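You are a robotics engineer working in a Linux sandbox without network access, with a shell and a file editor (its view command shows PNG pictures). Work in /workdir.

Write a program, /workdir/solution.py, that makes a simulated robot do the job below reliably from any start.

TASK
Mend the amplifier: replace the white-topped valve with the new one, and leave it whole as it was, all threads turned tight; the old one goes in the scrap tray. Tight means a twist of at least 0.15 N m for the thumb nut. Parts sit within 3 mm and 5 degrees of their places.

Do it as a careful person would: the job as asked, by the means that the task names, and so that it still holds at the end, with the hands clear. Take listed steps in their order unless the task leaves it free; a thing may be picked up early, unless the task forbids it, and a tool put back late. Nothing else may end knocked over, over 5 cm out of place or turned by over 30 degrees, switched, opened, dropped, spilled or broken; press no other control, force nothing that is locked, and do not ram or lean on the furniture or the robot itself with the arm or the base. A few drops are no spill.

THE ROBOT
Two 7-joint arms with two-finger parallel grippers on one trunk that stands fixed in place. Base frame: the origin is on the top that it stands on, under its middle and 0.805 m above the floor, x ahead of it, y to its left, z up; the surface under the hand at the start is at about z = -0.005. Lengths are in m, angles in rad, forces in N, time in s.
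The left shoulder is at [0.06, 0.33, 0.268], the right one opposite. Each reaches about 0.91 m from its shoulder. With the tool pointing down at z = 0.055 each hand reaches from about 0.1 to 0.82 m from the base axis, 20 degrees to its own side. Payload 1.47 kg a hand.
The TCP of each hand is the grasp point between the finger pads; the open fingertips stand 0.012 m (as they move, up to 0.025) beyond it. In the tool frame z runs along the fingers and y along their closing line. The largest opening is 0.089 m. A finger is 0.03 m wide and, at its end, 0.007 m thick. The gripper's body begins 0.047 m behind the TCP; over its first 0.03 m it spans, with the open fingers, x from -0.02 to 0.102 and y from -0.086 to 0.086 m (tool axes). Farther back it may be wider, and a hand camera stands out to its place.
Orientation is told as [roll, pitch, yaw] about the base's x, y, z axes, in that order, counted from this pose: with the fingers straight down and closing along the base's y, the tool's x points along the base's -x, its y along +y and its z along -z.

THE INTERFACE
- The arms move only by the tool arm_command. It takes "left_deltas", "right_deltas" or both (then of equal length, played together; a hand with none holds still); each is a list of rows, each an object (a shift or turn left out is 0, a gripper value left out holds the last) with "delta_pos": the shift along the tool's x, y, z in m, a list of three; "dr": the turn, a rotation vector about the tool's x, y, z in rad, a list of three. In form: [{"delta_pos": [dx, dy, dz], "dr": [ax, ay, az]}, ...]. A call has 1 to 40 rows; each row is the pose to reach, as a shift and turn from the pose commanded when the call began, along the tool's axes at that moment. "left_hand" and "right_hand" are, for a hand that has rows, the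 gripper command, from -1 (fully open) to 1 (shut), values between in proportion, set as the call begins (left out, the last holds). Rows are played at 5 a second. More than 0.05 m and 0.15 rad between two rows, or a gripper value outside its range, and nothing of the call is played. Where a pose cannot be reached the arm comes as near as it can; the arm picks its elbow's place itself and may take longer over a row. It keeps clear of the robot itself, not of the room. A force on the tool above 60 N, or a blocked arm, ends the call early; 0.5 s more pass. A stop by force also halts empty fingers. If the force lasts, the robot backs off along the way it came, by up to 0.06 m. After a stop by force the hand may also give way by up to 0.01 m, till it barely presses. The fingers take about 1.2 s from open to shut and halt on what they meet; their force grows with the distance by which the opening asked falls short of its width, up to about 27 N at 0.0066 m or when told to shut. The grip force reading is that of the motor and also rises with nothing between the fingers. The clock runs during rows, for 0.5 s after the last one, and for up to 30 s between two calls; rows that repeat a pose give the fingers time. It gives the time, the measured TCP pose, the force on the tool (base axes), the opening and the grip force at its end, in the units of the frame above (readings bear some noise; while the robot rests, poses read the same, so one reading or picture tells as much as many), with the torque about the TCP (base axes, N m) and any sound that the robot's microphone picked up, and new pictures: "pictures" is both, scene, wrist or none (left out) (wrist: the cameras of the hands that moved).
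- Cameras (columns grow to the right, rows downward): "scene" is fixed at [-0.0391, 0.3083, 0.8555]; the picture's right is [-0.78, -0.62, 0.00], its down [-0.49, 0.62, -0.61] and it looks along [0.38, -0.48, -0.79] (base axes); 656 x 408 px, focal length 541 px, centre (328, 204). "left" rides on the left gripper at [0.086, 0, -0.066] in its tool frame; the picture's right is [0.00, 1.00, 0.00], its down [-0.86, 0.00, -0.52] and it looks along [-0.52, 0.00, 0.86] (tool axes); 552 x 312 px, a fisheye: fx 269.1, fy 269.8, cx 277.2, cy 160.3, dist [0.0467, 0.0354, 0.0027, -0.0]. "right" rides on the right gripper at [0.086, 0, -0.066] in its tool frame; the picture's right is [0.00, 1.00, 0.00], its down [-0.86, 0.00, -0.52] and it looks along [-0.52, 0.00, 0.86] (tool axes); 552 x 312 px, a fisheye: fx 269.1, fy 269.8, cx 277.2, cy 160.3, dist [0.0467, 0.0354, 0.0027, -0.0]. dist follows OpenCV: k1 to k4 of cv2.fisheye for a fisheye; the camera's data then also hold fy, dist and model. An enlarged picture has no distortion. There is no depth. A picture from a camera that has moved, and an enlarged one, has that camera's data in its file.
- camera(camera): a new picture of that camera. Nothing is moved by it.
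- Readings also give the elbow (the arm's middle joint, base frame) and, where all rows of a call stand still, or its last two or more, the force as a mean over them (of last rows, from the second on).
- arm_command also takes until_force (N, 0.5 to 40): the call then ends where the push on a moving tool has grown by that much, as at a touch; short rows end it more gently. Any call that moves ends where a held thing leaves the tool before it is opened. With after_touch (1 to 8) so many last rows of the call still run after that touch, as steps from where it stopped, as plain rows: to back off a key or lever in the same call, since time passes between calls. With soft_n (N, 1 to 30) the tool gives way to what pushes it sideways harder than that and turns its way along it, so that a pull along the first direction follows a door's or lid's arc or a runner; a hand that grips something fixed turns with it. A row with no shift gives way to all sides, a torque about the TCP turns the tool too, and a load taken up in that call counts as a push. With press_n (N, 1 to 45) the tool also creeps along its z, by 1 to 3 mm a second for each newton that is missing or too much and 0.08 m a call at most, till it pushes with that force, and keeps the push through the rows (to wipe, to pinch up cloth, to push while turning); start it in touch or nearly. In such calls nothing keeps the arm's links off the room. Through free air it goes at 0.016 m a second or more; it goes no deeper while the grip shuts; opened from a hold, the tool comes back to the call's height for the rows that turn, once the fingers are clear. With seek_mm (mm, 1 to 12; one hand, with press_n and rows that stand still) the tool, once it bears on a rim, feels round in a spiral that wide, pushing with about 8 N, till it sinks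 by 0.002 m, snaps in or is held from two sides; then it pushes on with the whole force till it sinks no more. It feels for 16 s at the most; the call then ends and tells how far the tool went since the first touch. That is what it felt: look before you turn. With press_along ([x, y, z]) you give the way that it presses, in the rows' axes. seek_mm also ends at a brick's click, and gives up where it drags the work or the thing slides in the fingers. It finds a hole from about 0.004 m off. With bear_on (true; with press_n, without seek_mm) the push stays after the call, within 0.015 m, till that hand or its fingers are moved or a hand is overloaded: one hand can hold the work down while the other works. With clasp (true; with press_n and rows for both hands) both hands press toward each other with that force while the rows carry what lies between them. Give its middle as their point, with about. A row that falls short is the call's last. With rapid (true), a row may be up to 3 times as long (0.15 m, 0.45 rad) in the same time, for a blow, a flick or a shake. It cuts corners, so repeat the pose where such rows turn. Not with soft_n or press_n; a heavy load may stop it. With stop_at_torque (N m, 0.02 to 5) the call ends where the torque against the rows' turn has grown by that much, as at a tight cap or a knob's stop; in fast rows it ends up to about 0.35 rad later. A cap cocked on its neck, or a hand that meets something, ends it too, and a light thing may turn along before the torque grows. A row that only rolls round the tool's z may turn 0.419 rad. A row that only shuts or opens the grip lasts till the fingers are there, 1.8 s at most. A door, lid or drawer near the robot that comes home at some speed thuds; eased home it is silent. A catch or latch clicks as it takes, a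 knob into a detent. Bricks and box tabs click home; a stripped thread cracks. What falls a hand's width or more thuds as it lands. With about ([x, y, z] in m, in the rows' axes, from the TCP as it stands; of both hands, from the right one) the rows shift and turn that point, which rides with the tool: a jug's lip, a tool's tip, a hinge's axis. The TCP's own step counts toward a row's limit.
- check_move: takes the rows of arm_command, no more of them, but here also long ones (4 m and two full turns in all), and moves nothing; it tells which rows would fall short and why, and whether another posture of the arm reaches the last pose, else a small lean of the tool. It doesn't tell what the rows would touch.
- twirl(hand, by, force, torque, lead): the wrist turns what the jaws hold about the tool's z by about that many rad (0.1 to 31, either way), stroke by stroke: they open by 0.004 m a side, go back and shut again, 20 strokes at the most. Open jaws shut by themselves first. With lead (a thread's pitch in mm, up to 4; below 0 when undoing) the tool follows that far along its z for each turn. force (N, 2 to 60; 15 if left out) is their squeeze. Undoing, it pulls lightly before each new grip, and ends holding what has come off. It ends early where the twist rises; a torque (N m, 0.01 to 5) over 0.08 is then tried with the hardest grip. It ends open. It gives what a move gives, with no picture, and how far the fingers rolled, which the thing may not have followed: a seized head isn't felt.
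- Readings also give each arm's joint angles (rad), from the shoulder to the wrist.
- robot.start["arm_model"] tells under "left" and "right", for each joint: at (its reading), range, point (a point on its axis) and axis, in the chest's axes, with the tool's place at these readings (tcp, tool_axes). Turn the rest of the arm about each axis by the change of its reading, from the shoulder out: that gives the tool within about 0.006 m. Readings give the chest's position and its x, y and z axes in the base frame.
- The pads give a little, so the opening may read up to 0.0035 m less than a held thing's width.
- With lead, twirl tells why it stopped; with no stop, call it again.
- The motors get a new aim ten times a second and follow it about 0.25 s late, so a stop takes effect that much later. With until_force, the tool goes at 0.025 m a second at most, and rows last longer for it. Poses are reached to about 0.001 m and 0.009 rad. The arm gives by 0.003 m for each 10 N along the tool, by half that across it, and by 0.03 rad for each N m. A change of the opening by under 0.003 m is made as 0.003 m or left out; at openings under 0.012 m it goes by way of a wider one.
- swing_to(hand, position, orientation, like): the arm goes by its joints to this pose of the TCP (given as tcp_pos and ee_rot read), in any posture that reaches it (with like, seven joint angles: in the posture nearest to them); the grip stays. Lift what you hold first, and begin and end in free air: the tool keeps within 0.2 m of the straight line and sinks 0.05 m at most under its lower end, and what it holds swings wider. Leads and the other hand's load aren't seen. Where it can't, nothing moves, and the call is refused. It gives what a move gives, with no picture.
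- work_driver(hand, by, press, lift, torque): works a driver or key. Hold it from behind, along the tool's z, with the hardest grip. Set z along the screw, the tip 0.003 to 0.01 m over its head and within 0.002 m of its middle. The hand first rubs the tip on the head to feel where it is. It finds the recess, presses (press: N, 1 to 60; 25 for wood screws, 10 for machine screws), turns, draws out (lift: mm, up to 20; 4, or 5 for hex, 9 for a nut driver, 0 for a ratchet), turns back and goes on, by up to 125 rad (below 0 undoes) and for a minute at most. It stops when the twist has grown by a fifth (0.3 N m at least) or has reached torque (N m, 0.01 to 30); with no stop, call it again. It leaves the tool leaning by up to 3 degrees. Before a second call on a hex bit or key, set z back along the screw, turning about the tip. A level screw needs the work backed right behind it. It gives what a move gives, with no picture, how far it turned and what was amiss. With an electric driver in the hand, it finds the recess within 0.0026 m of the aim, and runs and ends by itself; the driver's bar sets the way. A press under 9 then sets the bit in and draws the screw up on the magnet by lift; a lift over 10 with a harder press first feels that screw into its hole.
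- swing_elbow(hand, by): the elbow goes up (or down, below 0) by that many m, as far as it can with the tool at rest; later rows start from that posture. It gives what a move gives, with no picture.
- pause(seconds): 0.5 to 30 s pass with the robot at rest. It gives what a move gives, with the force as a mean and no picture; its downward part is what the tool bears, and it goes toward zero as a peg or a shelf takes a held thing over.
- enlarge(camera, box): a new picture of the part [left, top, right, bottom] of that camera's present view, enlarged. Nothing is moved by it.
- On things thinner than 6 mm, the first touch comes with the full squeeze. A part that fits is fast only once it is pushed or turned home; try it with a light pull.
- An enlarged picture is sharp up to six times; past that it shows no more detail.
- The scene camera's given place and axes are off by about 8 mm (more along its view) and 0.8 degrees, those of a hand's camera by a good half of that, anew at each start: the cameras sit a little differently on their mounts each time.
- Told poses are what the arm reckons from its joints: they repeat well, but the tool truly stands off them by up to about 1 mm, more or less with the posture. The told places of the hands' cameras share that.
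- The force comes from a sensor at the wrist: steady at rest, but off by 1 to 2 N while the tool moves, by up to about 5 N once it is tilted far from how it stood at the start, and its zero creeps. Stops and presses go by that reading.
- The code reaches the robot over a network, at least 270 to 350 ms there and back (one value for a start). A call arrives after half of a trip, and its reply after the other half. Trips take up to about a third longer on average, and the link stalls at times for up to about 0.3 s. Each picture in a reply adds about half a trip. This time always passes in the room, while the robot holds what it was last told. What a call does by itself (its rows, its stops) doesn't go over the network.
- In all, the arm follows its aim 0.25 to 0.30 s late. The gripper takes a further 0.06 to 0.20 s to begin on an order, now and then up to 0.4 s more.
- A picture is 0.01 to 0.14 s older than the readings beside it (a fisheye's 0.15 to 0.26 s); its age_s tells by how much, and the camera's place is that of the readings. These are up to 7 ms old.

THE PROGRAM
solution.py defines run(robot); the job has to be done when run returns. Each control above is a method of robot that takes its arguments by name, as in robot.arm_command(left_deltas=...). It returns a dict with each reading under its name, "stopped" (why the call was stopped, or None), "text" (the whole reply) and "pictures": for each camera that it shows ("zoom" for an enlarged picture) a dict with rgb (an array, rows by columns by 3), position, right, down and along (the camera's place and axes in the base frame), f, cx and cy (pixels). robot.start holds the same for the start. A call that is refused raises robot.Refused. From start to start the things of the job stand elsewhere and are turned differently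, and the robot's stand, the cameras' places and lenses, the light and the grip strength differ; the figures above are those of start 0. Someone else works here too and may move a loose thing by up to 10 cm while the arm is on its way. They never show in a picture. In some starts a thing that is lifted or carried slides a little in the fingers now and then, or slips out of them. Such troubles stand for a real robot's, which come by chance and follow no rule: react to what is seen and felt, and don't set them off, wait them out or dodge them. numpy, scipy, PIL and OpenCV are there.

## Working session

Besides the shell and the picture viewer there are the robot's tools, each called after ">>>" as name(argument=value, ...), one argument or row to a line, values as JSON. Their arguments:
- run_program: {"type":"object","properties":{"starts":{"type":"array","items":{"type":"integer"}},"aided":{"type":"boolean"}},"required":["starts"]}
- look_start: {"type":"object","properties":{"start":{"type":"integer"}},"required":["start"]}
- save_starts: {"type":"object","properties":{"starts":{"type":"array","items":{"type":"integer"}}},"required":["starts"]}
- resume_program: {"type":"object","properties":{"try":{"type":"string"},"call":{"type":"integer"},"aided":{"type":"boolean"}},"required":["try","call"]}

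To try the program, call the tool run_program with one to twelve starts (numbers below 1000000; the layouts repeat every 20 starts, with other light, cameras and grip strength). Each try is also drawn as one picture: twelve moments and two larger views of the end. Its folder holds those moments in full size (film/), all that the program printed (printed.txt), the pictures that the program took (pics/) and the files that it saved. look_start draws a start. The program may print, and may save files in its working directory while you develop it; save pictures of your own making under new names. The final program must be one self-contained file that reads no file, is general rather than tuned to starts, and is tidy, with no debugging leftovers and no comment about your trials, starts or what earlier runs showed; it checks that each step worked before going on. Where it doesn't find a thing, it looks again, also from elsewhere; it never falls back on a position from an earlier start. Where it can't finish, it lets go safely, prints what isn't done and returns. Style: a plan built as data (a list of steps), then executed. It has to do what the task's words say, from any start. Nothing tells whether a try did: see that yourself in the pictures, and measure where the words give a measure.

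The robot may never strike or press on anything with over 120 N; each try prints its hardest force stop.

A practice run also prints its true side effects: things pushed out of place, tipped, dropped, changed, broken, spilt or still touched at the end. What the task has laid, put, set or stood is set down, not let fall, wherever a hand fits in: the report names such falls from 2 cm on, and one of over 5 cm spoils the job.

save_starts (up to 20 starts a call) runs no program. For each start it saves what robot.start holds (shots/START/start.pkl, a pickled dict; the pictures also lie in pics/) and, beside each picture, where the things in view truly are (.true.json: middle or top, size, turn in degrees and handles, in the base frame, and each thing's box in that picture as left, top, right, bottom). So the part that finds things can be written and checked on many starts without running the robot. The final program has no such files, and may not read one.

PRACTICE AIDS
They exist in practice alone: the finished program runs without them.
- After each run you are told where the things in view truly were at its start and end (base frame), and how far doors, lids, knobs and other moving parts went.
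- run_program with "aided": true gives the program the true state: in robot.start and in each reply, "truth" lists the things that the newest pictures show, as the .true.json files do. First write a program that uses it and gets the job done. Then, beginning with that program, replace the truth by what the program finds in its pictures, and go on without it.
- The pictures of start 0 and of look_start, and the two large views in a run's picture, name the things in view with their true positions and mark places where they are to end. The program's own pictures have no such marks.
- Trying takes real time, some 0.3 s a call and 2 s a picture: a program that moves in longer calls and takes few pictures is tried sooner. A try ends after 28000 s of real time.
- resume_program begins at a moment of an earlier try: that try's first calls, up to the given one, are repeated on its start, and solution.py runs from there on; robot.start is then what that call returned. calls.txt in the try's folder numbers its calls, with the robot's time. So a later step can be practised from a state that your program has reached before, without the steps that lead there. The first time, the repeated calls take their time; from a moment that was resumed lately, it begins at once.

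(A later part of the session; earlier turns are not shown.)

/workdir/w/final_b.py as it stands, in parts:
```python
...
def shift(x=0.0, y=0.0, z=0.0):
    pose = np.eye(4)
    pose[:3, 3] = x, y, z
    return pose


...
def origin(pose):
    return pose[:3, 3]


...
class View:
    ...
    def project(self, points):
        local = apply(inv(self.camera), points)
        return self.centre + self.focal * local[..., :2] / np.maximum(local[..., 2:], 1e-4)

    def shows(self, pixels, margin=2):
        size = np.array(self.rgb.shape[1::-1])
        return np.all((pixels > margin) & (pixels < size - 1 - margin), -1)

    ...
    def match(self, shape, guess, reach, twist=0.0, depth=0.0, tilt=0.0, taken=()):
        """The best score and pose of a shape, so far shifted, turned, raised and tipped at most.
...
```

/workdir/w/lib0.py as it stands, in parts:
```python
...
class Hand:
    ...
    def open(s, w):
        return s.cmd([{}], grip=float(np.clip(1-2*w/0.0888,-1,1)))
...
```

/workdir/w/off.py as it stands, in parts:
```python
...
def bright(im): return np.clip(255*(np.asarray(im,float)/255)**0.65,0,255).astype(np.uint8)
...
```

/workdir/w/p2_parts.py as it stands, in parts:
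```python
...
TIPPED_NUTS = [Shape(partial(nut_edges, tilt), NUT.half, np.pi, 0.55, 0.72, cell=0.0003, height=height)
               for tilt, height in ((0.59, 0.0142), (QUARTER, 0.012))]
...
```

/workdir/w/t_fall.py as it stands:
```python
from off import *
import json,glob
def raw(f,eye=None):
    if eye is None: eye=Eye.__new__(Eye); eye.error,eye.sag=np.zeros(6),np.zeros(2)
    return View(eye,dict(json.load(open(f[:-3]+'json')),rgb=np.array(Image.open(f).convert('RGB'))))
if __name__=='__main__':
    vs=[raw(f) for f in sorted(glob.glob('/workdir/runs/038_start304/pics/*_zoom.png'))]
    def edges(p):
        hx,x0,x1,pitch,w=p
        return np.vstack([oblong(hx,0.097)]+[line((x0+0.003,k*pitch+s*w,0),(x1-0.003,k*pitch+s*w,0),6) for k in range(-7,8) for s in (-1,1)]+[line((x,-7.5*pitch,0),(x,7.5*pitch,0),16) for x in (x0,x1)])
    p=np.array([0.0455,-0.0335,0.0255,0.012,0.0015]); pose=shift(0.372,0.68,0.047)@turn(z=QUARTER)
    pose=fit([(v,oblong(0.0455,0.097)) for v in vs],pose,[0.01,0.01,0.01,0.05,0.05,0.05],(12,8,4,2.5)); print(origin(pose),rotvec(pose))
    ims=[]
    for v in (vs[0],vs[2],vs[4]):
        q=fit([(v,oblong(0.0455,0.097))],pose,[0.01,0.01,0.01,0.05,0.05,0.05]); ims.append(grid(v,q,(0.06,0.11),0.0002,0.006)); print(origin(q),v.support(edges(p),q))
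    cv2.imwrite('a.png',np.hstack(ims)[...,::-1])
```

```bash
cd /workdir && sed -n 1,440p w/p5_job.py
```

```text
# ----------------------------------------------------------------------------------- the job

LOOKOUT = 0.27                              # over the mat, for the TCP while it searches
PEEK = 0.045                                # over a grasp, for the last look
ACROSS = turn(z=QUARTER) @ FLIP             # fingers across a part's length, camera over its hole
ALONG = turn(z=np.pi) @ FLIP                # fingers closing along it
PLAY = 0.014                                # how much wider than a part the fingers open
HOVER = 0.0015                              # of the fingers over what a valve lies on
STROKE = 2.25                               # the wrist turns a nut between -STROKE and STROKE
LEAD = PITCH * STROKE / np.pi               # how far a nut goes in one stroke
TIGHT = 0.24                                # N m, with a margin over the 0.15 asked
LEAN = np.radians(62)                       # of the hand that takes a lying valve to plug it in


def valve_grasp(valve, along=0.016, lean=LEAN, side=1):
    """The tool on a valve, leaning to its top; side 1 has the camera towards the pins."""
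    rise = FINGERTIP * np.cos(lean) + 0.015 * abs(np.sin(lean)) - VALVE_RADIUS + HOVER
    return valve @ shift(0, along, rise) @ turn(x=-lean) @ turn(z=side * QUARTER) @ FLIP


def top_grasp(part, pose, lean=0.0):
    """The tool on a flat-topped part, leaning about its fingertips."""
    tips = shift(z=part.grip - FINGERTIP + 0.013 * abs(lean))
    return pose @ tips @ turn(x=lean) @ shift(z=FINGERTIP) @ ACROSS


def alike(part, pose):
    """The poses in which a flat-topped part looks the same."""
    count = 20 if part.shape in NUTS else 2
    return [pose @ turn(z=2 * np.pi * number / count) for number in range(count)]


def grasps(part):
    """The ways to take a thing from where it lies, as (drawback, its pose, the tool's pose)."""
    if part.shape is VALVE:
        return [(0.05 * abs(along) + 0.004 * abs(lean),
                 part.lying, valve_grasp(part.lying, along, lean, side))
                for along in spread(0.03, 0.005) for side in (-1, 1) for lean in spread(0.5, 0.25)]
    alongs = spread(-UPTURNED_NUT.hold, 0.005) if part.shape in NUTS else spread(0.095 * part.rough, 0.008)
    return [(0.03 * (abs(lean) + abs(roll)) + 0.003 * abs(along - part.shape.hold) / part.shape.half[1]
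             + 0.002 * (turned and part.shape not in NUTS),
             pose, top_grasp(part, pose @ shift(y=along) @ turn(y=roll), lean))
            for turned, pose in enumerate(alike(part, part.lying)) for along in alongs
            for lean in spread(0.4, 0.2) for roll in spread(0.3 * part.rough, 0.15)]


def spiral(step, rounds):
    """Sideways shifts to try one after another, from the middle outwards."""
    return [shift(), shift()] + [
        shift(ring * step * np.sin(angle), ring * step * np.cos(angle))
        for ring in range(1, rounds + 1) for angle in np.arange(4 * ring) * QUARTER / ring]


def apart(one, other):
    return norm(origin(one)[:2] - origin(other)[:2])


class Job:
    """What is known of the work, and the steps that it takes."""

    def __init__(self, robot):
        self.arm, self.helper = Arm(robot, 'left'), Arm(robot, 'right')
        self.eye = Eye(robot, self.arm)
        self.parts = list_parts()
        self.amp = shift(0.3, 0, MAT_Z)     # until it has been found
        self.socket_y = None
        self.bar_tint = None                # its hue and purity
        self.bar_hole = None                # whether its upper side shows a hole in the middle
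        self.load = None                    # the part that the left hand carries
        self.held = None                    # its pose in the tool's frame
        self.foiled = []                    # tool poses at which the hand has met something

    # ---- getting about

    def free_z(self, *tools):
        """The TCP's height at which fingers and load clear the amplifier in all these attitudes."""
        points = [(0, 0, FINGERTIP), *(apply(self.held, self.load.footprint[:, :3]) if self.load else [])]
        return self.amp[2, 3] + CLEAR - min((points @ tool[2, :3]).min() for tool in tools)

    def travel(self, pose, width=None):
        """Goes to a pose by way of the height at which nothing is in the way."""
        require(clearance(pose, hand_balls(0), [(self.amp, SHELF)]) > 0, 'the shelf is in the way')
        near = apart(pose, self.arm.aim) < 0.01 and pose[2, 3] > self.amp[2, 3] + CLEAR
        self.arm.travel(pose, 0 if near and not self.load else self.free_z(self.arm.aim, pose), width)

    def pass_via(self, places):
        for place in places:
            self.travel(self.amp @ place @ inv(self.held))

    def unwind(self):
        """Brings the arm back to its plain posture, over the amplifier, if its links have rolled."""
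        if abs(self.arm.joints[[2, 4]]).max() > 0.4:
            self.travel(self.amp @ shift(z=LOOKOUT) @ ACROSS)
            self.arm.swing(self.arm.aim)

    def overlook(self, spot, aside=shift()):
        """Takes the hand over a spot, as far as it may go, and gives a wide view of that."""
        reach, bearing = self.arm.polar(aside @ spot @ FLIP)[:2]
        over = self.arm.from_polar(np.clip(reach - 0.03, NEAREST, FARTHEST),
                                   bearing + 0.04 / reach, self.amp[2, 3] + LOOKOUT, -0.9)
        self.travel(shift(min(0, MAT_BACK - (inv(self.amp) @ over)[0, 3])) @ over,
                    None if self.load else WIDEST)
        return self.eye.look(spot, 0.15, 0.15)

    def park_helper(self):
        self.helper.back_off(0.03)
        self.helper.travel(shift(0.25, -0.56, 0.4) @ turn(z=-1.2) @ FLIP, 0.3)

    def withdraw(self):
        """Takes the left hand clear; a load that has found no place is set down where it is."""
        if self.load:
            self.arm.lower(LOOKOUT, 3, step=0.005)
            self.arm.grip(self.load.width + PLAY)
            self.load = None
        self.travel(shift(0.3, 0.25, 0.36) @ ACROSS, WIDEST)

    def places(self, parts):
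        """Those parts whose place is known, each with its pose."""
        return [(part, self.amp @ part.seat if part.lying is None else part.lying)
                for part in parts if part.lying is not None or part.seat is not None]

    def obstacles(self, but):
        """All that stands on the mat but one part, as (frame, block) pairs."""
        others = self.places(part for part in self.parts.values() if part is not but)
        return ([(self.amp, block) for block in FIXTURES]
                + [(pose, block) for part, pose in others for block in part.blocks])

    def choose(self, options, wrist=2.4):
        """The best of (merit, tool pose, details) options that the arm can come down to."""
        def drawback(option):
            merit, tool = option[:2]
            unlike = [apart(tool, miss) + 0.02 * abs(tool[:3, 0] @ miss[:3, 1]) for miss in self.foiled]
            return 0.02 * np.exp(-np.array(unlike) / 0.01).sum() - merit

        options = sorted((each for each in options if abs(self.arm.polar(each[1])[3]) < wrist), key=drawback)
        for merit, tool, *details in options[:20] + options[20::len(options) // 60 + 1]:
            if self.arm.can_reach(shift(z=0.2) @ tool, tool):
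                note('chose', merit, self.arm.polar(tool))  #D
                return (tool, *details)
        raise Setback('the place is out of reach')

    # ---- the amplifier

    def find_amplifier(self):
        for x, y, yaw in ((0.3, 0.08, 0), (0.26, -0.05, 0), (0.36, 0.2, 0.5), (0.3, 0.15, QUARTER)):
            self.travel(shift(x, y, 0.38) @ turn(z=yaw) @ FLIP, WIDEST)
            under = shift(x, y, self.amp[2, 3] + CAGE_TOP)
            score, top = self.eye.look(under, 0.12, 0.2).match(CLOSED_TOP, under, 0.15, np.pi)
            note('amplifier', score, origin(top), heading(top))  #D
            if score > CLOSED_TOP.hint:
                self.amp = top @ shift(z=-CAGE_TOP)
                return
        raise Setback('the amplifier is not to be seen')

    def sight_nut(self, guess, reach, depth):
        pose = self.eye.see(NUT, guess, reach, depth=depth)
        require(pose is not None, 'a nut is not on its stud')
        return pose

    def feel_height(self, pose, doubt):
        """Touches a level surface with shut fingers and gives its height."""
        above = pose @ shift(z=FINGERTIP + doubt) @ ACROSS
        self.arm.travel(above, above[2, 3] + 0.02, width=0)
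        require(self.arm.lower(2 * doubt, 3), 'nothing was felt where the amplifier was seen')
        self.arm.lift(0.002)
        require(self.arm.lower(0.005, 2, step=0.0005), 'a touch could not be repeated')
        height = self.arm.tool[2, 3] - FINGERTIP
        self.arm.lift(0.04)
        return height

    def calibrate(self):
        """Finds the amplifier, looks at its nuts from all sides and touches it."""
        self.find_amplifier()
        tops = [self.amp @ shift(0, y, NUT_TOP) for y in (STUD_Y, -STUD_Y)]
        sightings = []

        def sight(*nuts):
            for nut in nuts:
                pose, view = self.sight_nut(tops[nut], 0.025, 0.025), self.eye.view
                sightings.append((nut, view, view.trace(NUT.edges, pose, 3)))
                tops[nut] = tops[nut] @ shift(*view.onto(tops[nut], origin(pose)) / 2)

        self.travel(self.amp @ shift(z=LOOKOUT) @ ACROSS, WIDEST)
        sight(0, 1)
        for wrist in np.linspace(-STROKE, STROKE, 4):
            self.arm.move(self.arm.with_wrist(shift(z=0.05) @ tops[0] @ FLIP, wrist))
            sight(0)
        self.arm.move(self.amp @ shift(z=NUT_TOP + 0.05) @ ACROSS)
        sight(0, 1)
        self.place_amplifier(*self.eye.calibrate(sightings, tops, tops[0][2, 3]), self.amp[2, 3])
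        cage_z = self.feel_height(self.amp @ shift(z=CAGE_TOP), 0.02)
        nut_z = self.feel_height(level(self.amp @ shift(y=STUD_Y), cage_z + 0.016), 0.008)
        self.place_amplifier(*self.eye.calibrate(sightings, tops, nut_z), cage_z - CAGE_TOP)

    def place_amplifier(self, left, right, mat_z):
        span = (left - right)[:2]
        note('amp', (left + right) / 2, np.arctan2(-span[0], span[1]), mat_z, 'span', norm(span))  #D
        require(abs(norm(span) - 2 * STUD_Y) < 0.003, 'the studs are seen at the wrong distance')
        self.amp = shift(*right[:2], mat_z) @ turn(z=np.arctan2(-span[0], span[1])) @ shift(y=STUD_Y)

    def survey(self):
        """Measures the amplifier's place anew from its studs, or from the nuts on them."""
        self.unwind()
        for height, reach in ((0.055, 0.008), (0.07, 0.03), (0.125, 0.08)):
            self.travel(self.amp @ shift(z=STUD_TOP + height) @ ACROSS, WIDEST)
            tops = [self.sight_stud(self.parts[name], reach) for name in ('left nut', 'right nut')]
            if all(top is not None for top in tops):
                return self.place_amplifier(*map(origin, tops), self.amp[2, 3])
        raise Setback('the studs are not to be seen')

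    def sight_stud(self, nut, reach):
        """The top of a nut's stud, or of the nut if that is on it."""
        if nut.lying is None:
            return self.eye.see(NUT, self.amp @ nut.seat, reach, depth=0.006)
        return self.eye.see(STUD, self.amp @ level(nut.seat, STUD_TOP), reach)

    # ---- loose things

    def looks_like(self, part, pose):
        """Whether what has been seen with a part's outline has its colours, too."""
        view = self.eye.view
        if part.shape is VALVE:
            band = view.colour(pose @ shift(0, np.mean(BAND), VALVE_RADIUS), 0.003)
            dome = view.colour(pose @ shift(0, DOME + 0.007, 0.008), 0.006)
            note('colours', band, dome)  #D
            return is_red(band, 0.65) and (dome.mean() > 0.7 * band[0]) == (part.name == 'old valve')
        return part.shape is not TRAY or is_red(view.colour(pose, 0.04), 0.6)

    def spot_in(self, view, part, spot):
        """The pose of a loose thing that a wide view shows round a spot, or None."""
        groups = guises(part.shape)
        others = [other for other in self.parts.values()
                  if other is not part and guises(other.shape) == groups and not other.lost]
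        for floor, shapes in product(LEVELS, groups):
            usual = shapes[-1]
            taken = [pose for _, pose in self.places(others)]
            taken += [] if usual in CAGES else [self.amp @ shift(*STAND)]
            for _ in range(2):
                score, guess = view.match(usual, level(spot, self.amp[2, 3] + floor + usual.height),
                                          0.15, np.pi, taken=taken)
                note('search', part.name, floor, score, origin(guess))  #D
                if score < usual.hint:
                    break
                closer = self.eye.look(guess, *[max(usual.half) + 0.02] * 2)
                nearly = closer.match(usual, guess, 0.035, np.pi, taken=taken)[1]
                for shape in shapes:
                    pose = self.eye.see(shape, nearly, 0.008, 0.06, 0.02, loose=True)
                    if pose is not None and self.looks_like(part, pose):
                        part.shape, part.breadth = shape, None
                        return pose
                taken.append(guess)
        return None

    def trace_bar(self, view, bar, spot):
        """The pose of the bar that a wide view shows round a spot, however it lies, or None."""
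        for guess in view.streaks(level(spot, self.amp[2, 3] + CHASSIS_TOP), self.bar_tint):
            views = [self.overlook(guess, aside) for aside in spiral(0.07, 1)[1:]]
            agreement, pose, bar.breadth = fit_bar(views, self.bar_tint, guess)
            note('trace', agreement, origin(inv(self.amp) @ pose), heading(inv(self.amp) @ pose), pose[2, 1], bar.breadth)  #D
            if agreement > 0.35 and 0.004 < bar.breadth < bar.width + 0.005:
                return pose
        return None

    def search(self, part):
        """Looks for a loose thing from above: round where it last was, then all over the mat."""
        spots = [self.amp @ shift(x, y) for x, y in (
            (-0.04, -0.2), (-0.1, -0.04), (-0.02, -0.34), (0.08, -0.12), (0.02, 0.22), (0.04, 0.42))]
        if part.lying is not None:
            spots = [offset @ part.lying for offset in spiral(0.08, 1)[1:]] + spots
        for spot in spots:
            view = self.overlook(level(spot, self.amp[2, 3] + part.height))
            pose = (self.trace_bar if part.shape is BAR else self.spot_in)(view, part, spot)
            part.lost = pose is None
            if not part.lost:
                return part.locate(pose)

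    def find(self, part):
        self.search(part)
        require(not part.lost, f'the {part.name} is not to be seen')

    def take_stock(self):
        """Looks where the parts that have been taken off lie by now."""
        for part in self.parts.values():
            if part.seat is not None and part.lying is not None:
                if apart(part.lying, self.arm.aim) > 0.12:
                    self.overlook(part.lying)
                if not self.confirm(part):
                    self.search(part)

    def confirm(self, part):
        """A close look at whether a thing still lies where it was."""
        pose = self.eye.see(part.shape, part.lying, 0.012, 0.15, 0.003, loose=True)
        part.lost = pose is None
        if not part.lost:
            part.lying = pose
        return not part.lost

    def holds(self, part):
        return (0.004 if part.rough else part.width - 0.004) < self.arm.width < part.width + 0.002

    def seize(self, part, pose, grasp, opening=None, sink=0.0):
        """Comes down on a part and shuts the fingers. With sink, they feel for what it lies on."""
        self.arm.grip(opening or part.width + PLAY)
        part.lost = True
        require(not self.arm.feel(shift(z=0.004) @ grasp, 5, 0.004), 'the fingers met something')
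        if self.arm.feel(shift(z=-sink) @ grasp, 3, 0.001):
            self.arm.lift(HOVER)
        elif not part.rough:
            self.arm.settle(grasp)
        self.arm.grip(0)
        require(self.holds(part), f'the fingers did not get hold of the {part.name}')
        self.held = inv(grasp) @ pose

    def carry(self, part):
        """Notes that a part has come free and is in the hand."""
        require(self.holds(part), f'the fingers slipped off the {part.name}')
        self.load, part.lying, part.lost = part, self.arm.tool @ self.held, False

    def take(self, part, grasp, opening):
        """Picks a thing up from where it lies, after a last look from close by."""
        hold = inv(part.lying) @ grasp
        self.travel(shift(z=PEEK) @ grasp, opening + (0 if part.rough else 0.02))
        require(part.rough or self.confirm(part), f'the {part.name} is not where it was')
        grasp = part.lying @ hold
        self.arm.move(shift(z=0.035) @ grasp)
        self.seize(part, part.lying, grasp, opening, 0.008 if part.rough or part.shape is VALVE else 0)
        self.carry(part)
        if part.rough:
            ends = [part.lying @ shift(y=y) for y in (-STUD_Y, STUD_Y)]
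            low, high = sorted(ends, key=lambda end: end[2, 3])
            self.arm.feel(level(low, high[2, 3]) @ inv(low) @ self.arm.aim, 12)
        require(not self.arm.lower(-0.025, 12, step=0.005), f'the {part.name} is caught')

    def pinch(self, cage):
        """Picks the fallen cage up by an end and a slat, as it is too wide for the fingers that way.

        Only a hand that leans to its top, camera first, can stand it up; any other just moves it.
        """
        arm, opening = self.arm, PINCH + 0.006
        hand, blocks = hand_balls(opening), self.obstacles(cage)
        options = []
        for y, lean, side in product((-0.0737, 0.0737), (0.42, -0.42), (0, np.pi)):
            hold = shift(0, y, -0.001) @ turn(y=lean) @ turn(z=side) @ shift(z=0.0215) @ ALONG
            lookout = cage.lying @ turn(z=side) @ shift(-0.07, 0, 0.08) @ ALONG
            room = min(0.01, *(clearance(tool, hand, blocks) for tool in (cage.lying @ hold, lookout)))
            rights = lean > 0 and not side
            options.append((room - 0.01 * y + 0.008 * rights, cage.lying @ hold, hold, lookout, rights))
        _, hold, lookout, rights = self.choose(options, wrist=2.85)
        self.travel(lookout, WIDEST)
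        require(self.confirm(cage), 'the cage is not where it was')
        cage.lost = True
        arm.move(shift(z=0.03) @ cage.lying @ hold, width=opening)
        for aside in sorted(spread(0.003, 0.001), key=abs):
            grasp, above = [cage.lying @ shift(0, aside, z) @ hold for z in (0, 0.011)]
            arm.settle(above, [(0, 0, FINGERTIP)])
            arm.feel(grasp, 2.5, 0.001)
            note('pinch', aside, (arm.tool[2, 3] - grasp[2, 3]) * 1000)  #D
            if arm.tool[2, 3] < grasp[2, 3] + 0.003:
                break
        else:
            raise Setback('no finger goes in between the slats')
        arm.grip(0)
        self.eye.robot.camera(camera='left')  #D
        cage.breadth = PINCH
        cage.shape, self.held = (CAGE, inv(GRILLE @ hold)) if rights else (FALLEN_CAGE, inv(hold))
        self.carry(cage)
        require(not arm.lower(-0.025, 12, step=0.005), 'the cage is caught')

    def topple(self, nut):
        """Brushes over a nut that leans or stands on its rim, so that it falls flat."""
        hand, blocks = hand_balls(0), self.obstacles(nut)
        options = []
        for yaw in np.arange(4) * QUARTER:
            stroke = [shift(0, y, 0.017 + FINGERTIP - nut.height) @ turn(z=yaw) @ FLIP for y in (-0.028, 0.02)]
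            room = min(0.02, *(clearance(nut.lying @ end, hand, blocks) for end in stroke))
            options.append((room + 0.002 * abs(np.cos(yaw)), nut.lying @ stroke[0], *stroke))
        tool, start, end = self.choose(options)
        self.travel(shift(z=PEEK) @ tool, WIDEST)
        require(self.confirm(nut), f'the {nut.name} is not where it was')
        nut.lost = True
        self.arm.move(shift(z=0.03) @ nut.lying @ start, width=0)
        require(not self.arm.feel(nut.lying @ start, 3), 'the fingers met something')
        self.arm.feel(nut.lying @ end, 3)
        self.arm.lift(0.03)
        self.find(nut)
        require(nut.shape in NUTS, f'the {nut.name} does not lie flat')

    def pick_up(self, part):
        """Picks a thing up the way that leaves the hand most room and the camera a free view."""
        if part.lost or part.lying is None:
            self.find(part)
        if part.shape in TIPPED_NUTS:
            self.topple(part)
        part.lost = True
        if part.shape is FALLEN_CAGE:
            return self.pinch(part)
        options, blocks = [], self.obstacles(part)
        width = part.breadth + 0.002 if part.rough else part.width
        hands = {opening: hand_balls(opening) for opening in (width + PLAY, width + PLAY / 2)}
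        for cost, pose, grasp in grasps(part):
            lens = origin(shift(z=PEEK) @ grasp @ Eye.MOUNT)
            sight = np.linspace([*origin(pose), 0.008], [*lens, 0], 12)[1:]
            cost += 0.0002 * abs(self.arm.polar(grasp)[3])
            cost -= 0 if part.rough else 0.3 * min(clearance(shift(), sight, blocks), 0)
            for opening, hand in hands.items():
                room = min(clearance(grasp, hand, blocks), 0.005)
                options.append((room + 0.2 * opening - cost, grasp, pose, opening))
        grasp, pose, opening = self.choose(options)
        part.locate(pose)
        self.take(part, grasp, opening)

    def pick_up_straight(self, part):
        """Picks a thing up as it is best held, by way of its waiting place if need be."""
        self.pick_up(part)
        for _ in range(3):
            if not part.rough and self.held[2, 2] < -0.99 and abs(self.held[0, 3] - part.shape.hold) < 0.003:
                return
            self.park()
            self.pick_up(part)
        raise Setback(f'the {part.name} cannot be held straight')

    def set_down(self, pose, doubt=0.008):
        """Lowers the load from just over a pose until it bears, and lets go."""
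        part, arm = self.load, self.arm
        goal_z = (pose @ inv(self.held))[2, 3]
        require(arm.lower(arm.aim[2, 3] - goal_z + 0.015, 3), f'the {part.name} met nothing to lie on')
        require(self.holds(part), f'the {part.name} slipped out')
        require(arm.tool[2, 3] < goal_z + doubt, f'something is in the way of the {part.name}')
        pinched = part.shape in CAGES and part.rough
        self.eye.robot.camera(camera='left') if pinched else None  #D
        arm.grip(PINCH + 0.004 if pinched else part.width + PLAY)
        self.load, part.lying, part.breadth = None, pose, None
        if pinched:
            arm.move(arm.aim @ shift(z=-0.03), step=0.003)
        arm.lift(0.04)

    def free_places(self, part):
        """Where the load could wait, each place with its merit."""
        blocks, hand = self.obstacles(part), hand_balls(part.width + PLAY)
        for x, y in product(spread(0.1, 0.01), spread(0.09, 0.015)):
```

```bash
cd /workdir && sed -n 440,860p w/p5_job.py
```

```text
        for x, y in product(spread(0.1, 0.01), spread(0.09, 0.015)):
            spot = shift(x, y) @ part.parking
            on_mat = min(MAT_BACK - spot[0, 3] - part.shape.half[1] / 3, MAT_LEFT - spot[1, 3]) > 0.014
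            on_bench = spot[1, 3] > MAT_LEFT + 0.035 and part.shape in (*CAGES, BAR)
            pose = self.amp @ level(spot, part.height + BENCH * on_bench)
            if (on_mat or on_bench) and self.arm.polar(pose @ FLIP)[0] > NEAREST:
                bodies = [(pose, part.footprint), (pose @ inv(self.held), hand),
                          (valve_grasp(pose) if part.shape is VALVE else top_grasp(part, pose), hand)]
                room = min(0.006, *(clearance(*body, blocks) for body in bodies))
                yield room - 0.05 * np.hypot(x, y), pose

    def park(self):
        """Lays the load down to wait."""
        part, arm = self.load, self.arm
        tool, pose = self.choose((merit, pose @ inv(self.held), pose)
                                 for merit, pose in self.free_places(part))
        if part.shape is CAGE and part.rough:           # the forearm will lie low over the amplifier
            self.travel(shift(z=0.17) @ tool)
            arm.raise_elbow()
        self.travel(shift(z=0.03) @ tool)
        doubt = 0.03 if part.rough or not self.see_held() else 0.008
        arm.move(shift(z=0.025) @ pose @ inv(self.held), step=0.005)
        on_edge = part.shape is BAR and arm.width < 0.7 * part.width
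        self.set_down(pose, doubt)
        if on_edge:
            self.tip_over(part)

    def tip_over(self, bar):
        """Pushes the bar from its edge onto its face."""
        astride = shift(z=0.012) @ top_grasp(bar, bar.lying)
        self.arm.move(shift(z=0.025) @ astride, astride, astride @ shift(y=0.026), step=0.004)
        self.arm.lift(0.03)
        bar.lying = bar.lying @ shift(-(bar.width + bar.height) / 2)

    def see_held(self):
        """Measures how the load sits in the fingers; tells whether it could be made out."""
        part = self.load
        pose = self.eye.see(part.shape, self.arm.tool @ self.held, 0.012, 0.005, 0.008, 0.15, gripped=True)
        if pose is None:
            return False
        if part.shape in (CAGE, BAR):
            views = [self.eye.view] + [self.eye.look(pose @ shift(y=y), 0.012, 0.012)
                                       for y in (-STUD_Y, STUD_Y)]
            pose = fit([(view, part.shape.edges) for view in views], pose,
                       [0.005, 0.005, 0.003, 0.05, 0.005, 0.02])
        note('held', part.name, (origin(inv(self.eye.view.tool @ self.held) @ pose) * 1000).round(2), (rotvec(inv(self.eye.view.tool @ self.held) @ pose) * 1000).round())  #D
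        self.held = inv(self.eye.view.tool) @ pose
        return True

    def check_hold(self):
        require(self.see_held(), f'the {self.load.name} has moved in the fingers')

    def offer(self, entry, holes, depth):
        """Lowers the load's holes onto their studs from its entry pose, feeling round if it catches."""
        for number, offset in enumerate(spiral(0.001, 2)):
            if number % 5 == 1:
                self.check_hold()
            goal = offset @ entry @ inv(self.held)
            self.arm.settle(shift(z=0.003) @ goal, apply(self.held, holes))
            self.arm.lower(0.004 + depth, 3, step=0.001)
            note('offer', origin(offset) * 1000, 'sunk', (goal[2, 3] - self.arm.tool[2, 3]) * 1000)  #D
            if goal[2, 3] - self.arm.tool[2, 3] > 0.6 * depth:
                return
            self.arm.move(shift(z=0.003) @ goal)
        raise Setback(f'the {self.load.name} does not go on')

    def turn_over(self, end, bite):
        """The right hand takes the load by an end and turns it between the left hand's open fingers.

        The end is a pose in the load's frame, with y pointing inwards.
        """
        part, arm, helper = self.load, self.arm, self.helper
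        self.check_hold()
        self.travel(self.amp @ shift(0.03, 0.2, 0.25) @ turn(x=-1.0) @ turn(z=heading(end)) @ inv(self.held))
        grasp = arm.tool @ self.held @ end @ shift(y=bite - FINGERTIP) @ turn(x=QUARTER) @ FLIP
        helper.travel(grasp @ shift(z=-0.05), self.amp[2, 3] + 0.35, part.height + 0.02)
        helper.aim = helper.tool
        try:
            if helper.feel(grasp, 3, 0.003):
                helper.move(helper.aim @ shift(z=-HOVER))
            helper.grip(0)
            self.eye.look(arm.tool @ self.held, 0.03, 0.03)  #D
            require(helper.width > part.height / 2, f'the right hand did not get hold of the {part.name}')
            arm.grip(part.width + 0.02)
            helper.move(grasp @ turn(z=QUARTER), grasp @ turn(z=np.pi))
            self.eye.look(arm.tool @ self.held, 0.03, 0.03)  #D
        finally:
            arm.grip(0)
            helper.grip(part.height + 0.02)
            helper.move(helper.aim @ shift(z=-0.06))
        self.park_helper()

    def recover(self):
        """Frees the hands after a setback: a load is put down, or noted as lost."""
        arm = self.arm
        if arm.stopped:
            self.foiled.append(arm.tool)
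        outwards = 0.07 if "meet the robot's body" in arm.text else 0
        arm.rest()
        free_z = self.free_z(arm.tool)
        if not (self.load and self.holds(self.load) and arm.back_off(free_z - arm.tool[2, 3], outwards)):
            if self.load:
                self.load.lying, self.load.lost, self.load = arm.tool @ self.held, True, None
            arm.grip(min(arm.width + 0.01, WIDEST))
            require(arm.back_off(free_z - arm.tool[2, 3], outwards), 'the hand is caught')
        if self.helper.tool[2, 3] < 0.35:
            self.park_helper()
        if self.load:
            self.park()

    # ---- cage and bar

    def take_off(self, name):
        part = self.parts[name]
        if part.lying is None or part.lost and self.is_home(part):
            self.take_stock()
            self.survey()
            pose = self.eye.see(part.shape, self.amp @ part.seat, 0.006, 0.03, 0.002)
            require(pose is not None, f'the {name} is not on its studs')
            if part.shape is BAR:
                self.bar_tint = hue_and_purity(self.eye.view.colour(pose @ shift(y=0.02), 0.008))
                self.bar_hole = self.eye.view.shows_hole(pose)
            self.seize(part, pose, top_grasp(part, pose))
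            self.carry(part)
            rise = STUD_TOP - part.seat[2, 3] + part.height + 0.01
            require(not self.arm.lower(-rise, 12, step=0.005), f'the {name} is stuck')
            self.pass_via(part.way)
        elif part.lost:
            self.pick_up(part)
        if self.load:
            self.park()

    def put_on(self, name):
        part, arm = self.parts[name], self.arm
        if not part.lost:
            self.survey()
        elif self.is_home(part):
            return
        self.pick_up_straight(part)
        if part.shape is BAR and self.eye.view.shows_hole(part.lying) != self.bar_hole:
            self.turn_over(shift(0, -BAR.half[1], -0.003), 0.027)
        swap = turn(z=np.pi * part.swapped)
        self.pass_via(place @ swap for place in part.way[::-1])
        clear = self.amp @ shift(z=CLEAR + part.height) @ swap
        self.travel(clear @ inv(self.held))
        self.check_hold()
        arm.move(clear @ inv(self.held))
        entry = self.amp @ shift(z=STUD_TOP + (part.height if part.shape is BAR else 0.002)) @ swap
        require(not arm.feel(shift(z=0.004) @ entry @ inv(self.held), 4, 0.005), f'the {name} caught')
        self.offer(entry, [(0, y, 0) for y in (-STUD_Y, STUD_Y)], 0.006)
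        self.set_down(self.amp @ part.seat @ swap)
        part.lost = True
        self.survey()
        require(self.is_home(part), f'the {name} is not home')

    def is_home(self, part):
        seat = self.amp @ part.seat
        self.travel(self.amp @ shift(z=STUD_TOP + 0.055) @ ACROSS, WIDEST)
        pose = self.eye.see(part.shape, seat, 0.006, 0.03, 0.003)
        part.lost = pose is None or norm(origin(pose) - origin(seat)) > 0.002
        if not part.lost:
            part.lying = part.breadth = None
        return not part.lost

    # ---- thumb nuts

    def sight_nut_on_stud(self, nut, wrist):
        seat = self.amp @ nut.seat
        self.travel(self.arm.with_wrist(shift(z=0.053) @ seat @ FLIP, wrist), 0.05)
        return self.sight_nut(shift(z=0.004) @ seat, 0.006, 0.006)

    def grip_nut(self, nut, wrist):
        """Takes hold of a nut that is on its stud; tells how high it stands over its seat."""
        self.survey()
        top = self.sight_nut_on_stud(nut, wrist)
        top = self.arm.with_wrist(top @ FLIP, wrist) @ inv(ACROSS)
        self.seize(nut, top, top_grasp(nut, top))
        nut.lost = False
        return top[2, 3] - self.amp[2, 3] - NUT_TOP

    def nut_is_free(self):
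        """Pulls lightly at the nut in the fingers."""
        arm, home = self.arm, self.arm.aim
        height = arm.tool[2, 3]
        arm.play([shift(z=0.0025) @ home] * 2)
        note('pull', (arm.tool[2, 3] - height) * 1000, arm.force)  #D
        if arm.tool[2, 3] - height > 0.0015 and not arm.lower(-0.018, 5, step=0.003):
            return True
        arm.move(home)
        return False

    def undo_nut(self, name):
        nut, arm = self.parts[name], self.arm
        if nut.lying is None:
            self.grip_nut(nut, -STROKE)
            for _ in range(12):
                arm.roll(2 * STROKE, LEAD, 0)
                if self.nut_is_free():
                    self.carry(nut)
                    self.pass_via(nut.way)
                    break
                arm.roll(-2 * STROKE, 0, nut.width + 0.01)
            require(self.load, f'the {name} does not come off')
        elif nut.lost:
            self.pick_up(nut)
        if self.load:
            self.park()

    def start_nut(self, name):
        """Sets a nut on the tip of its stud."""
        nut = self.parts[name]
        if not nut.lost:
            self.survey()
        self.pick_up_straight(nut)
        if nut.shape is UPTURNED_NUT:
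            self.turn_over(turn(z=np.pi) @ shift(0, -NUT.half[1], -0.0085), 0.0045)
            nut.shape, self.held = NUT, self.held @ shift(z=-0.004)
        self.pass_via(nut.way)
        entry = self.amp @ level(nut.seat, STUD_TOP + nut.height)
        self.travel(shift(z=0.03) @ entry @ inv(self.held))
        stud = self.sight_stud(nut, 0.008)
        require(stud is not None, 'a stud is not to be seen')
        self.check_hold()
        self.offer(stud @ shift(z=nut.height), [(0, 0, -nut.height)], 0.005)
        self.set_down(shift(z=-0.005) @ entry)
        nut.lost = self.eye.see(NUT, nut.lying, 0.004, depth=0.003) is None
        require(not nut.lost, f'the {name} did not stay on its stud')
        nut.lying = None

    def tighten_nut(self, name):
        nut, arm = self.parts[name], self.arm
        left = self.grip_nut(nut, STROKE)
        while True:
            arm.play([arm.aim] * 4 + [shift(z=-0.001) @ arm.aim], 0)
            if arm.roll(-2 * STROKE, -LEAD, step=0.41 if left > 0.002 else 0.15, stop_at_torque=0.1):
                break
            left -= LEAD
            require(left > -0.002, f'the {name} does not take the thread')
            arm.roll(2 * STROKE, 0.001, nut.width + 0.01)
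        if arm.polar(arm.aim)[3] < -0.9:
            arm.roll(np.pi, 0, nut.width + 0.01)
            arm.grip(0)
        twists = [0, 0]
        while min(twists[-2:]) < TIGHT and len(twists) < 28:
            arm.roll(-0.06, 0)
            twists.append(arm.torque[2])
        note('twists', np.array(twists))  #D
        require(sorted(twists)[-2] >= 0.8 * TIGHT, f'the {name} does not come tight')
        arm.grip(nut.width + PLAY)
        top = self.sight_nut_on_stud(nut, arm.polar(arm.aim)[3])
        require(top[2, 3] - self.amp[2, 3] < NUT_TOP + 0.002, f'the {name} is tight short of its seat')

    # ---- valves

    def socket(self):
        """The frame of a valve that is home in the socket, its z towards the front."""
        place = self.amp @ shift(0, self.socket_y, SOCKET_TOP - FOOT)
        return place @ turn(z=0.25 - QUARTER) @ turn(x=QUARTER)

    def find_old_valve(self):
        self.survey()
        view = self.eye.look(self.amp @ shift(z=0.1), 0.02, 0.06)
        whiteness = [view.colour(self.amp @ shift(0, y, 0.1), 0.006).min() for y in SOCKETS_Y]
        note('white', np.array(whiteness))  #D
        require(max(whiteness) > 1.5 * np.median(whiteness), 'no valve has a white top')
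        self.socket_y = SOCKETS_Y[int(np.argmax(whiteness))]

    def hold_amplifier(self):
        """Presses on the chassis in front of the right stud, the right hand leaning out of the way."""
        tip = self.amp @ shift(-0.026, -0.108, CHASSIS_TOP) @ turn(0, 0.12, 0.15)
        touch = tip @ turn(x=0.35) @ turn(z=QUARTER) @ FLIP @ shift(-0.013, 0, -FINGERTIP)
        near = touch @ shift(z=-0.12)
        self.helper.travel(shift(z=0.12) @ near, 0, width=0)
        self.helper.swing(self.helper.aim, flare=1.5)
        self.helper.travel(near, self.amp[2, 3] + LOOKOUT)
        self.helper.aim = self.helper.tool
        require(not self.helper.feel(shift(z=0.006) @ touch, 6, 0.005), 'the right hand met something')
        require(self.helper.lower(0.012, 3, step=0.0005), 'the chassis was not felt')
        require(not all(self.helper.press(force, bear_on=True) for force in (18, 14, 10)),
                'the right hand does not bear on the chassis')

    def pull_old_valve(self):
        """Pulls the valve with a leaning hand and lays it down, to be carried on with an upright one."""
        valve = self.parts['old valve']
        if valve.lying is None:
            self.take_stock()
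            self.survey()
            grasp = valve_grasp(self.socket())
            self.travel(shift(z=0.055) @ grasp, valve.width + 0.01)
            self.hold_amplifier()
            self.seize(valve, self.socket(), grasp, valve.width + 0.01)
            require(not self.arm.lower(-0.025, 40, step=0.0015), 'the old valve is stuck')
            self.carry(valve)
            self.arm.lift(0.11)
            self.park_helper()
            self.park()

    def lay_in_tray(self, tray):
        """Lays the valve that is held in the tray: flat, or one end first if the reach is long."""
        hand = hand_balls(self.load.width + PLAY)
        for _ in range(3):
            if tray.lost:
                self.find(tray)
            options, blocks = [], self.obstacles(self.load)
            for droop, bearing in product(spread(0.4, 0.2), spread(np.pi, 0.35)):
                rise = TRAY_FLOOR - TRAY_RIM + VALVE_RADIUS + 0.036 * abs(np.sin(droop))
                valve = tray.lying @ shift(z=rise) @ turn(z=bearing) @ turn(x=droop)
                tool = valve @ inv(self.held)
                reach, _, _, wrist = self.arm.polar(tool @ shift(z=-WRIST))[:4]
                drawback = 0.1 * abs(droop) + max(0, reach - FARTHEST) + 0.005 * abs(wrist + 0.9)
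                options.append((min(clearance(tool, hand, blocks), 0.005) * 10 - drawback, tool, valve))
            tool, valve = self.choose(options)
            self.travel(shift(z=0.06) @ tool)
            if self.confirm(tray):
                return self.set_down(valve, 0.025)
        raise Setback('the scrap tray does not stay where it is seen')

    def is_scrapped(self, valve, tray):
        self.find(valve)
        return apart(valve.lying, tray.lying) < 0.045

    def scrap_old_valve(self):
        valve, tray = self.parts['old valve'], self.parts['scrap tray']
        self.find(tray)
        if not self.is_scrapped(valve, tray):
            self.pick_up(valve)
            self.lay_in_tray(tray)
            require(self.is_scrapped(valve, tray), 'the old valve is not in the tray')

    def lay_new_valve_ready(self):
        """Moves the new valve to the free end of the mat, where the hand has room to lean."""
        self.take_stock()
        self.pick_up(self.parts['new valve'])
        self.park()

    def plug_new_valve(self):
        valve, arm = self.parts['new valve'], self.arm
        if valve.lost:
            self.lay_new_valve_ready()
        self.survey()
        socket = self.socket()
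        over = shift(z=PIN_LENGTH + 0.004) @ socket
        self.take(valve, valve_grasp(valve.lying), valve.width + PLAY)
        self.travel(shift(z=0.012) @ over @ inv(self.held))
        self.check_hold()
        arm.settle(over @ inv(self.held), apply(self.held, [(0, FOOT - PIN_LENGTH, 0)]))
        arm.lower(0.007, 3, step=0.0005)
        upright = arm.tool
        arm.press(13)
        note('seek', (upright[2, 3] - arm.tool[2, 3]) * 1000)  #D
        if upright[2, 3] - arm.tool[2, 3] < 0.001:
            arm.press(13, seek_mm=3)
        require(upright[2, 3] - arm.tool[2, 3] > 0.001, 'the pins do not find the socket')
        for force in (22, 32, 44):
            arm.move(at_height(upright, arm.aim[2, 3]))
            arm.press(force)
            pose = self.eye.see(VALVE, socket, 0.009, 0.03, gripped=True)
            if pose is not None and pose[2, 3] < socket[2, 3] + 0.0015:
                arm.settle(at_height(upright, arm.aim[2, 3] + force * GIVE))
                arm.grip(valve.width + 0.01)
                self.load = valve.lying = None
                return arm.back_off(0.06)
        raise Setback('the new valve does not go home')


PLAN = [
    ('move the right hand aside', Job.park_helper),
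    ('find the amplifier and calibrate the camera', Job.calibrate),
    ('undo the left nut', Job.undo_nut, 'left nut'),
    ('undo the right nut', Job.undo_nut, 'right nut'),
    ('take the cage off', Job.take_off, 'cage'),
    ('take the bar off', Job.take_off, 'bar'),
    ('find the white-topped valve', Job.find_old_valve),
    ('pull the old valve', Job.pull_old_valve),
    ('put the old valve in the scrap tray', Job.scrap_old_valve),
    ('lay the new valve ready', Job.lay_new_valve_ready),
    ('plug the new valve in', Job.plug_new_valve),
    ('put the bar on', Job.put_on, 'bar'),
    ('put the cage on', Job.put_on, 'cage'),
    ('set the right nut on', Job.start_nut, 'right nut'),
    ('tighten the right nut', Job.tighten_nut, 'right nut'),
    ('set the left nut on', Job.start_nut, 'left nut'),
    ('tighten the left nut', Job.tighten_nut, 'left nut'),
    ('see that the old valve is still in the tray', Job.scrap_old_valve),
    ('take the hands clear', Job.withdraw),
]
ATTEMPTS = 5


def attempt(robot, aim, *actions):
    """Runs actions in turn; tells whether all of them went as meant."""
    try:
        for action in actions:
            action()
    except (Setback, robot.Refused) as trouble:
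        print(f'Setback while trying to {aim}: {trouble}')
        note('SETBACK', aim, trouble)  #D
        return False
    return True


def run(robot):
    job = Job(robot)
    for number, (aim, step, *things) in enumerate(PLAN):
        if not checkpoint(job, number, aim): continue  #D
        action = partial(step, job, *things)
        tries = [[action]] + [[job.recover, action]] * (ATTEMPTS - 1)
        if not any(attempt(robot, aim, *actions) for actions in tries):
            attempt(robot, 'free the hands', job.recover)
            attempt(robot, 'take the hands clear', job.withdraw)
            print('Not done:', '; '.join(entry[0] for entry in PLAN[number:]))
            return
    print('The amplifier is mended and the old valve is in the scrap tray.')
```

```bash
cd /workdir && python3 w/build.py && ls runs/046_start361/pics | wc -l && ls runs/046_start361/pics | head -5 && sed -n 125,175p runs/046_start361/calls.txt | cut -c1-150; ls runs/025_start173 | head -8; ls runs/020_start145 | grep -v ov_
```

```text
1728 lines
294
000_left.json
000_left.png
000_right.json
000_right.png
000_scene.json
125 299.1 s arm_command
126 300.4 s arm_command
127 304.5 s arm_command
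128 308.8 s arm_command
129 310.1 s arm_command
130 311.4 s arm_command
131 315.9 s arm_command
132 320.4 s arm_command
133 321.7 s arm_command
134 323.7 s arm_command
135 326.2 s arm_command
136 327.6 s pause
137 329.1 s arm_command
138 330.4 s pause
139 336.3 s arm_command
140 336.7 s enlarge
141 339.1 s arm_command
142 339.5 s enlarge
143 340.1 s enlarge
144 340.8 s enlarge
145 341.5 s enlarge
146 342.2 s enlarge
147 342.8 s enlarge
148 343.4 s enlarge
149 345.8 s arm_command
150 346.2 s enlarge
151 348.6 s arm_command
152 348.9 s enlarge
153 351.3 s arm_command
154 351.7 s enlarge
155 352.3 s enlarge
156 352.9 s enlarge
157 353.5 s enlarge
158 354.2 s enlarge
159 354.8 s enlarge
160 355.4 s enlarge
161 358.3 s arm_command
162 358.7 s enlarge
163 361.5 s arm_command
164 361.9 s enlarge
165 362.5 s enlarge
166 363.1 s enlarge
167 363.8 s enlarge
168 364.5 s enlarge
169 365.1 s enlarge
170 365.8 s enlarge
171 369.1 s arm_command
172 369.6 s enlarge
173 372.5 s arm_command
174 373.0 s enlarge
175 373.7 s enlarge
calls.txt
film
film.png
log.pkl
notes.txt
ov_0007_001.jpg
ov_0008_002.jpg
ov_0010_003.jpg
calls.txt
film
film.png
log.pkl
notes.txt
pics
printed.txt
solution.py
states.pkl
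```

```bash
cd /workdir/w && cat > t_tip.py <<'EOF'
from t_fall import *
import time
def zooms(run):
    d=f'/workdir/runs/{run}/'
    calls=[int(l.split()[0]) for l in open(d+'calls.txt') if 'enlarge' in l]
    fs=sorted(glob.glob(d+'pics/*_zoom.png'),key=lambda f:int(os.path.basename(f).split('_')[0]))
    return dict(zip(calls,fs[-len(calls):])) if len(fs)>=len(calls) else dict(zip(calls,fs))
if __name__=='__main__':
  cases=[('046_start361',140,400,(0.325,0.001,0.147)),('025_start173',132,243,(0.409,0.253,0.015)),('020_start145',249,265,(0.438,0.56,-0.001))]
  ims=[]
  for run,a,b,p in cases:
    z=zooms(run); k=0
    for n,f in z.items():
        if not a<=n<=b: continue
        v=raw(f)
        if v.focal>900 or not v.shows(v.project(np.array(p)),20): continue
        k+=1
        if k>5: break
        out=[]
        for shape in TIPPED_NUTS:
            t=time.time()
            s,g=v.match(shape,shift(p[0]+0.02,p[1]-0.03,p[2]),0.15,np.pi)
            out.append((round(s,2),((origin(g)-p)*1000).round().tolist(),round(time.time()-t,1)))
        print(run,n,round(v.focal),out)
        u=v.project(np.array(p)).astype(int); im=np.pad(bright(v.rgb),((60,60),(60,60),(0,0)))[u[1]:u[1]+120,u[0]:u[0]+120]; ims.append(cv2.resize(im,(240,240)))
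  while len(ims)%5: ims.append(ims[0]*0)
  cv2.imwrite('a.png',np.vstack([np.hstack(ims[i:i+5]) for i in range(0,len(ims),5)])[...,::-1])
EOF
python3 t_tip.py 2>&1 | head -40
```

```text
046_start361 140 329 [(0.72, [-26.0, -119.0, 0.0], 1.5), (0.75, [154.0, 0.0, 0.0], 1.4)]
046_start361 142 358 [(0.78, [-4.0, 6.0, 0.0], 1.2), (0.71, [94.0, 71.0, 0.0], 1.2)]
046_start361 143 614 [(0.77, [-4.0, 6.0, 0.0], 1.2), (0.68, [55.0, 74.0, 0.0], 1.2)]
046_start361 144 792 [(0.77, [-4.0, 6.0, 0.0], 1.1), (0.63, [37.0, 65.0, 0.0], 1.2)]
046_start361 145 792 [(0.77, [-4.0, 6.0, 0.0], 1.1), (0.63, [37.0, 65.0, 0.0], 1.1)]
025_start173 142 302 [(0.8, [0.0, 138.0, 0.0], 1.1), (0.73, [-130.0, -26.0, 0.0], 1.1)]
025_start173 144 310 [(0.81, [-2.0, 137.0, 0.0], 1.1), (0.59, [-5.0, -53.0, 0.0], 1.1)]
025_start173 146 299 [(0.8, [-0.0, 138.0, 0.0], 1.2), (0.73, [137.0, 90.0, 0.0], 1.1)]
025_start173 148 327 [(0.82, [2.0, 139.0, 0.0], 1.1), (0.56, [140.0, -127.0, 0.0], 1.2)]
025_start173 150 321 [(0.8, [0.0, 138.0, 0.0], 1.1), (0.63, [-124.0, -22.0, 0.0], 1.2)]
```

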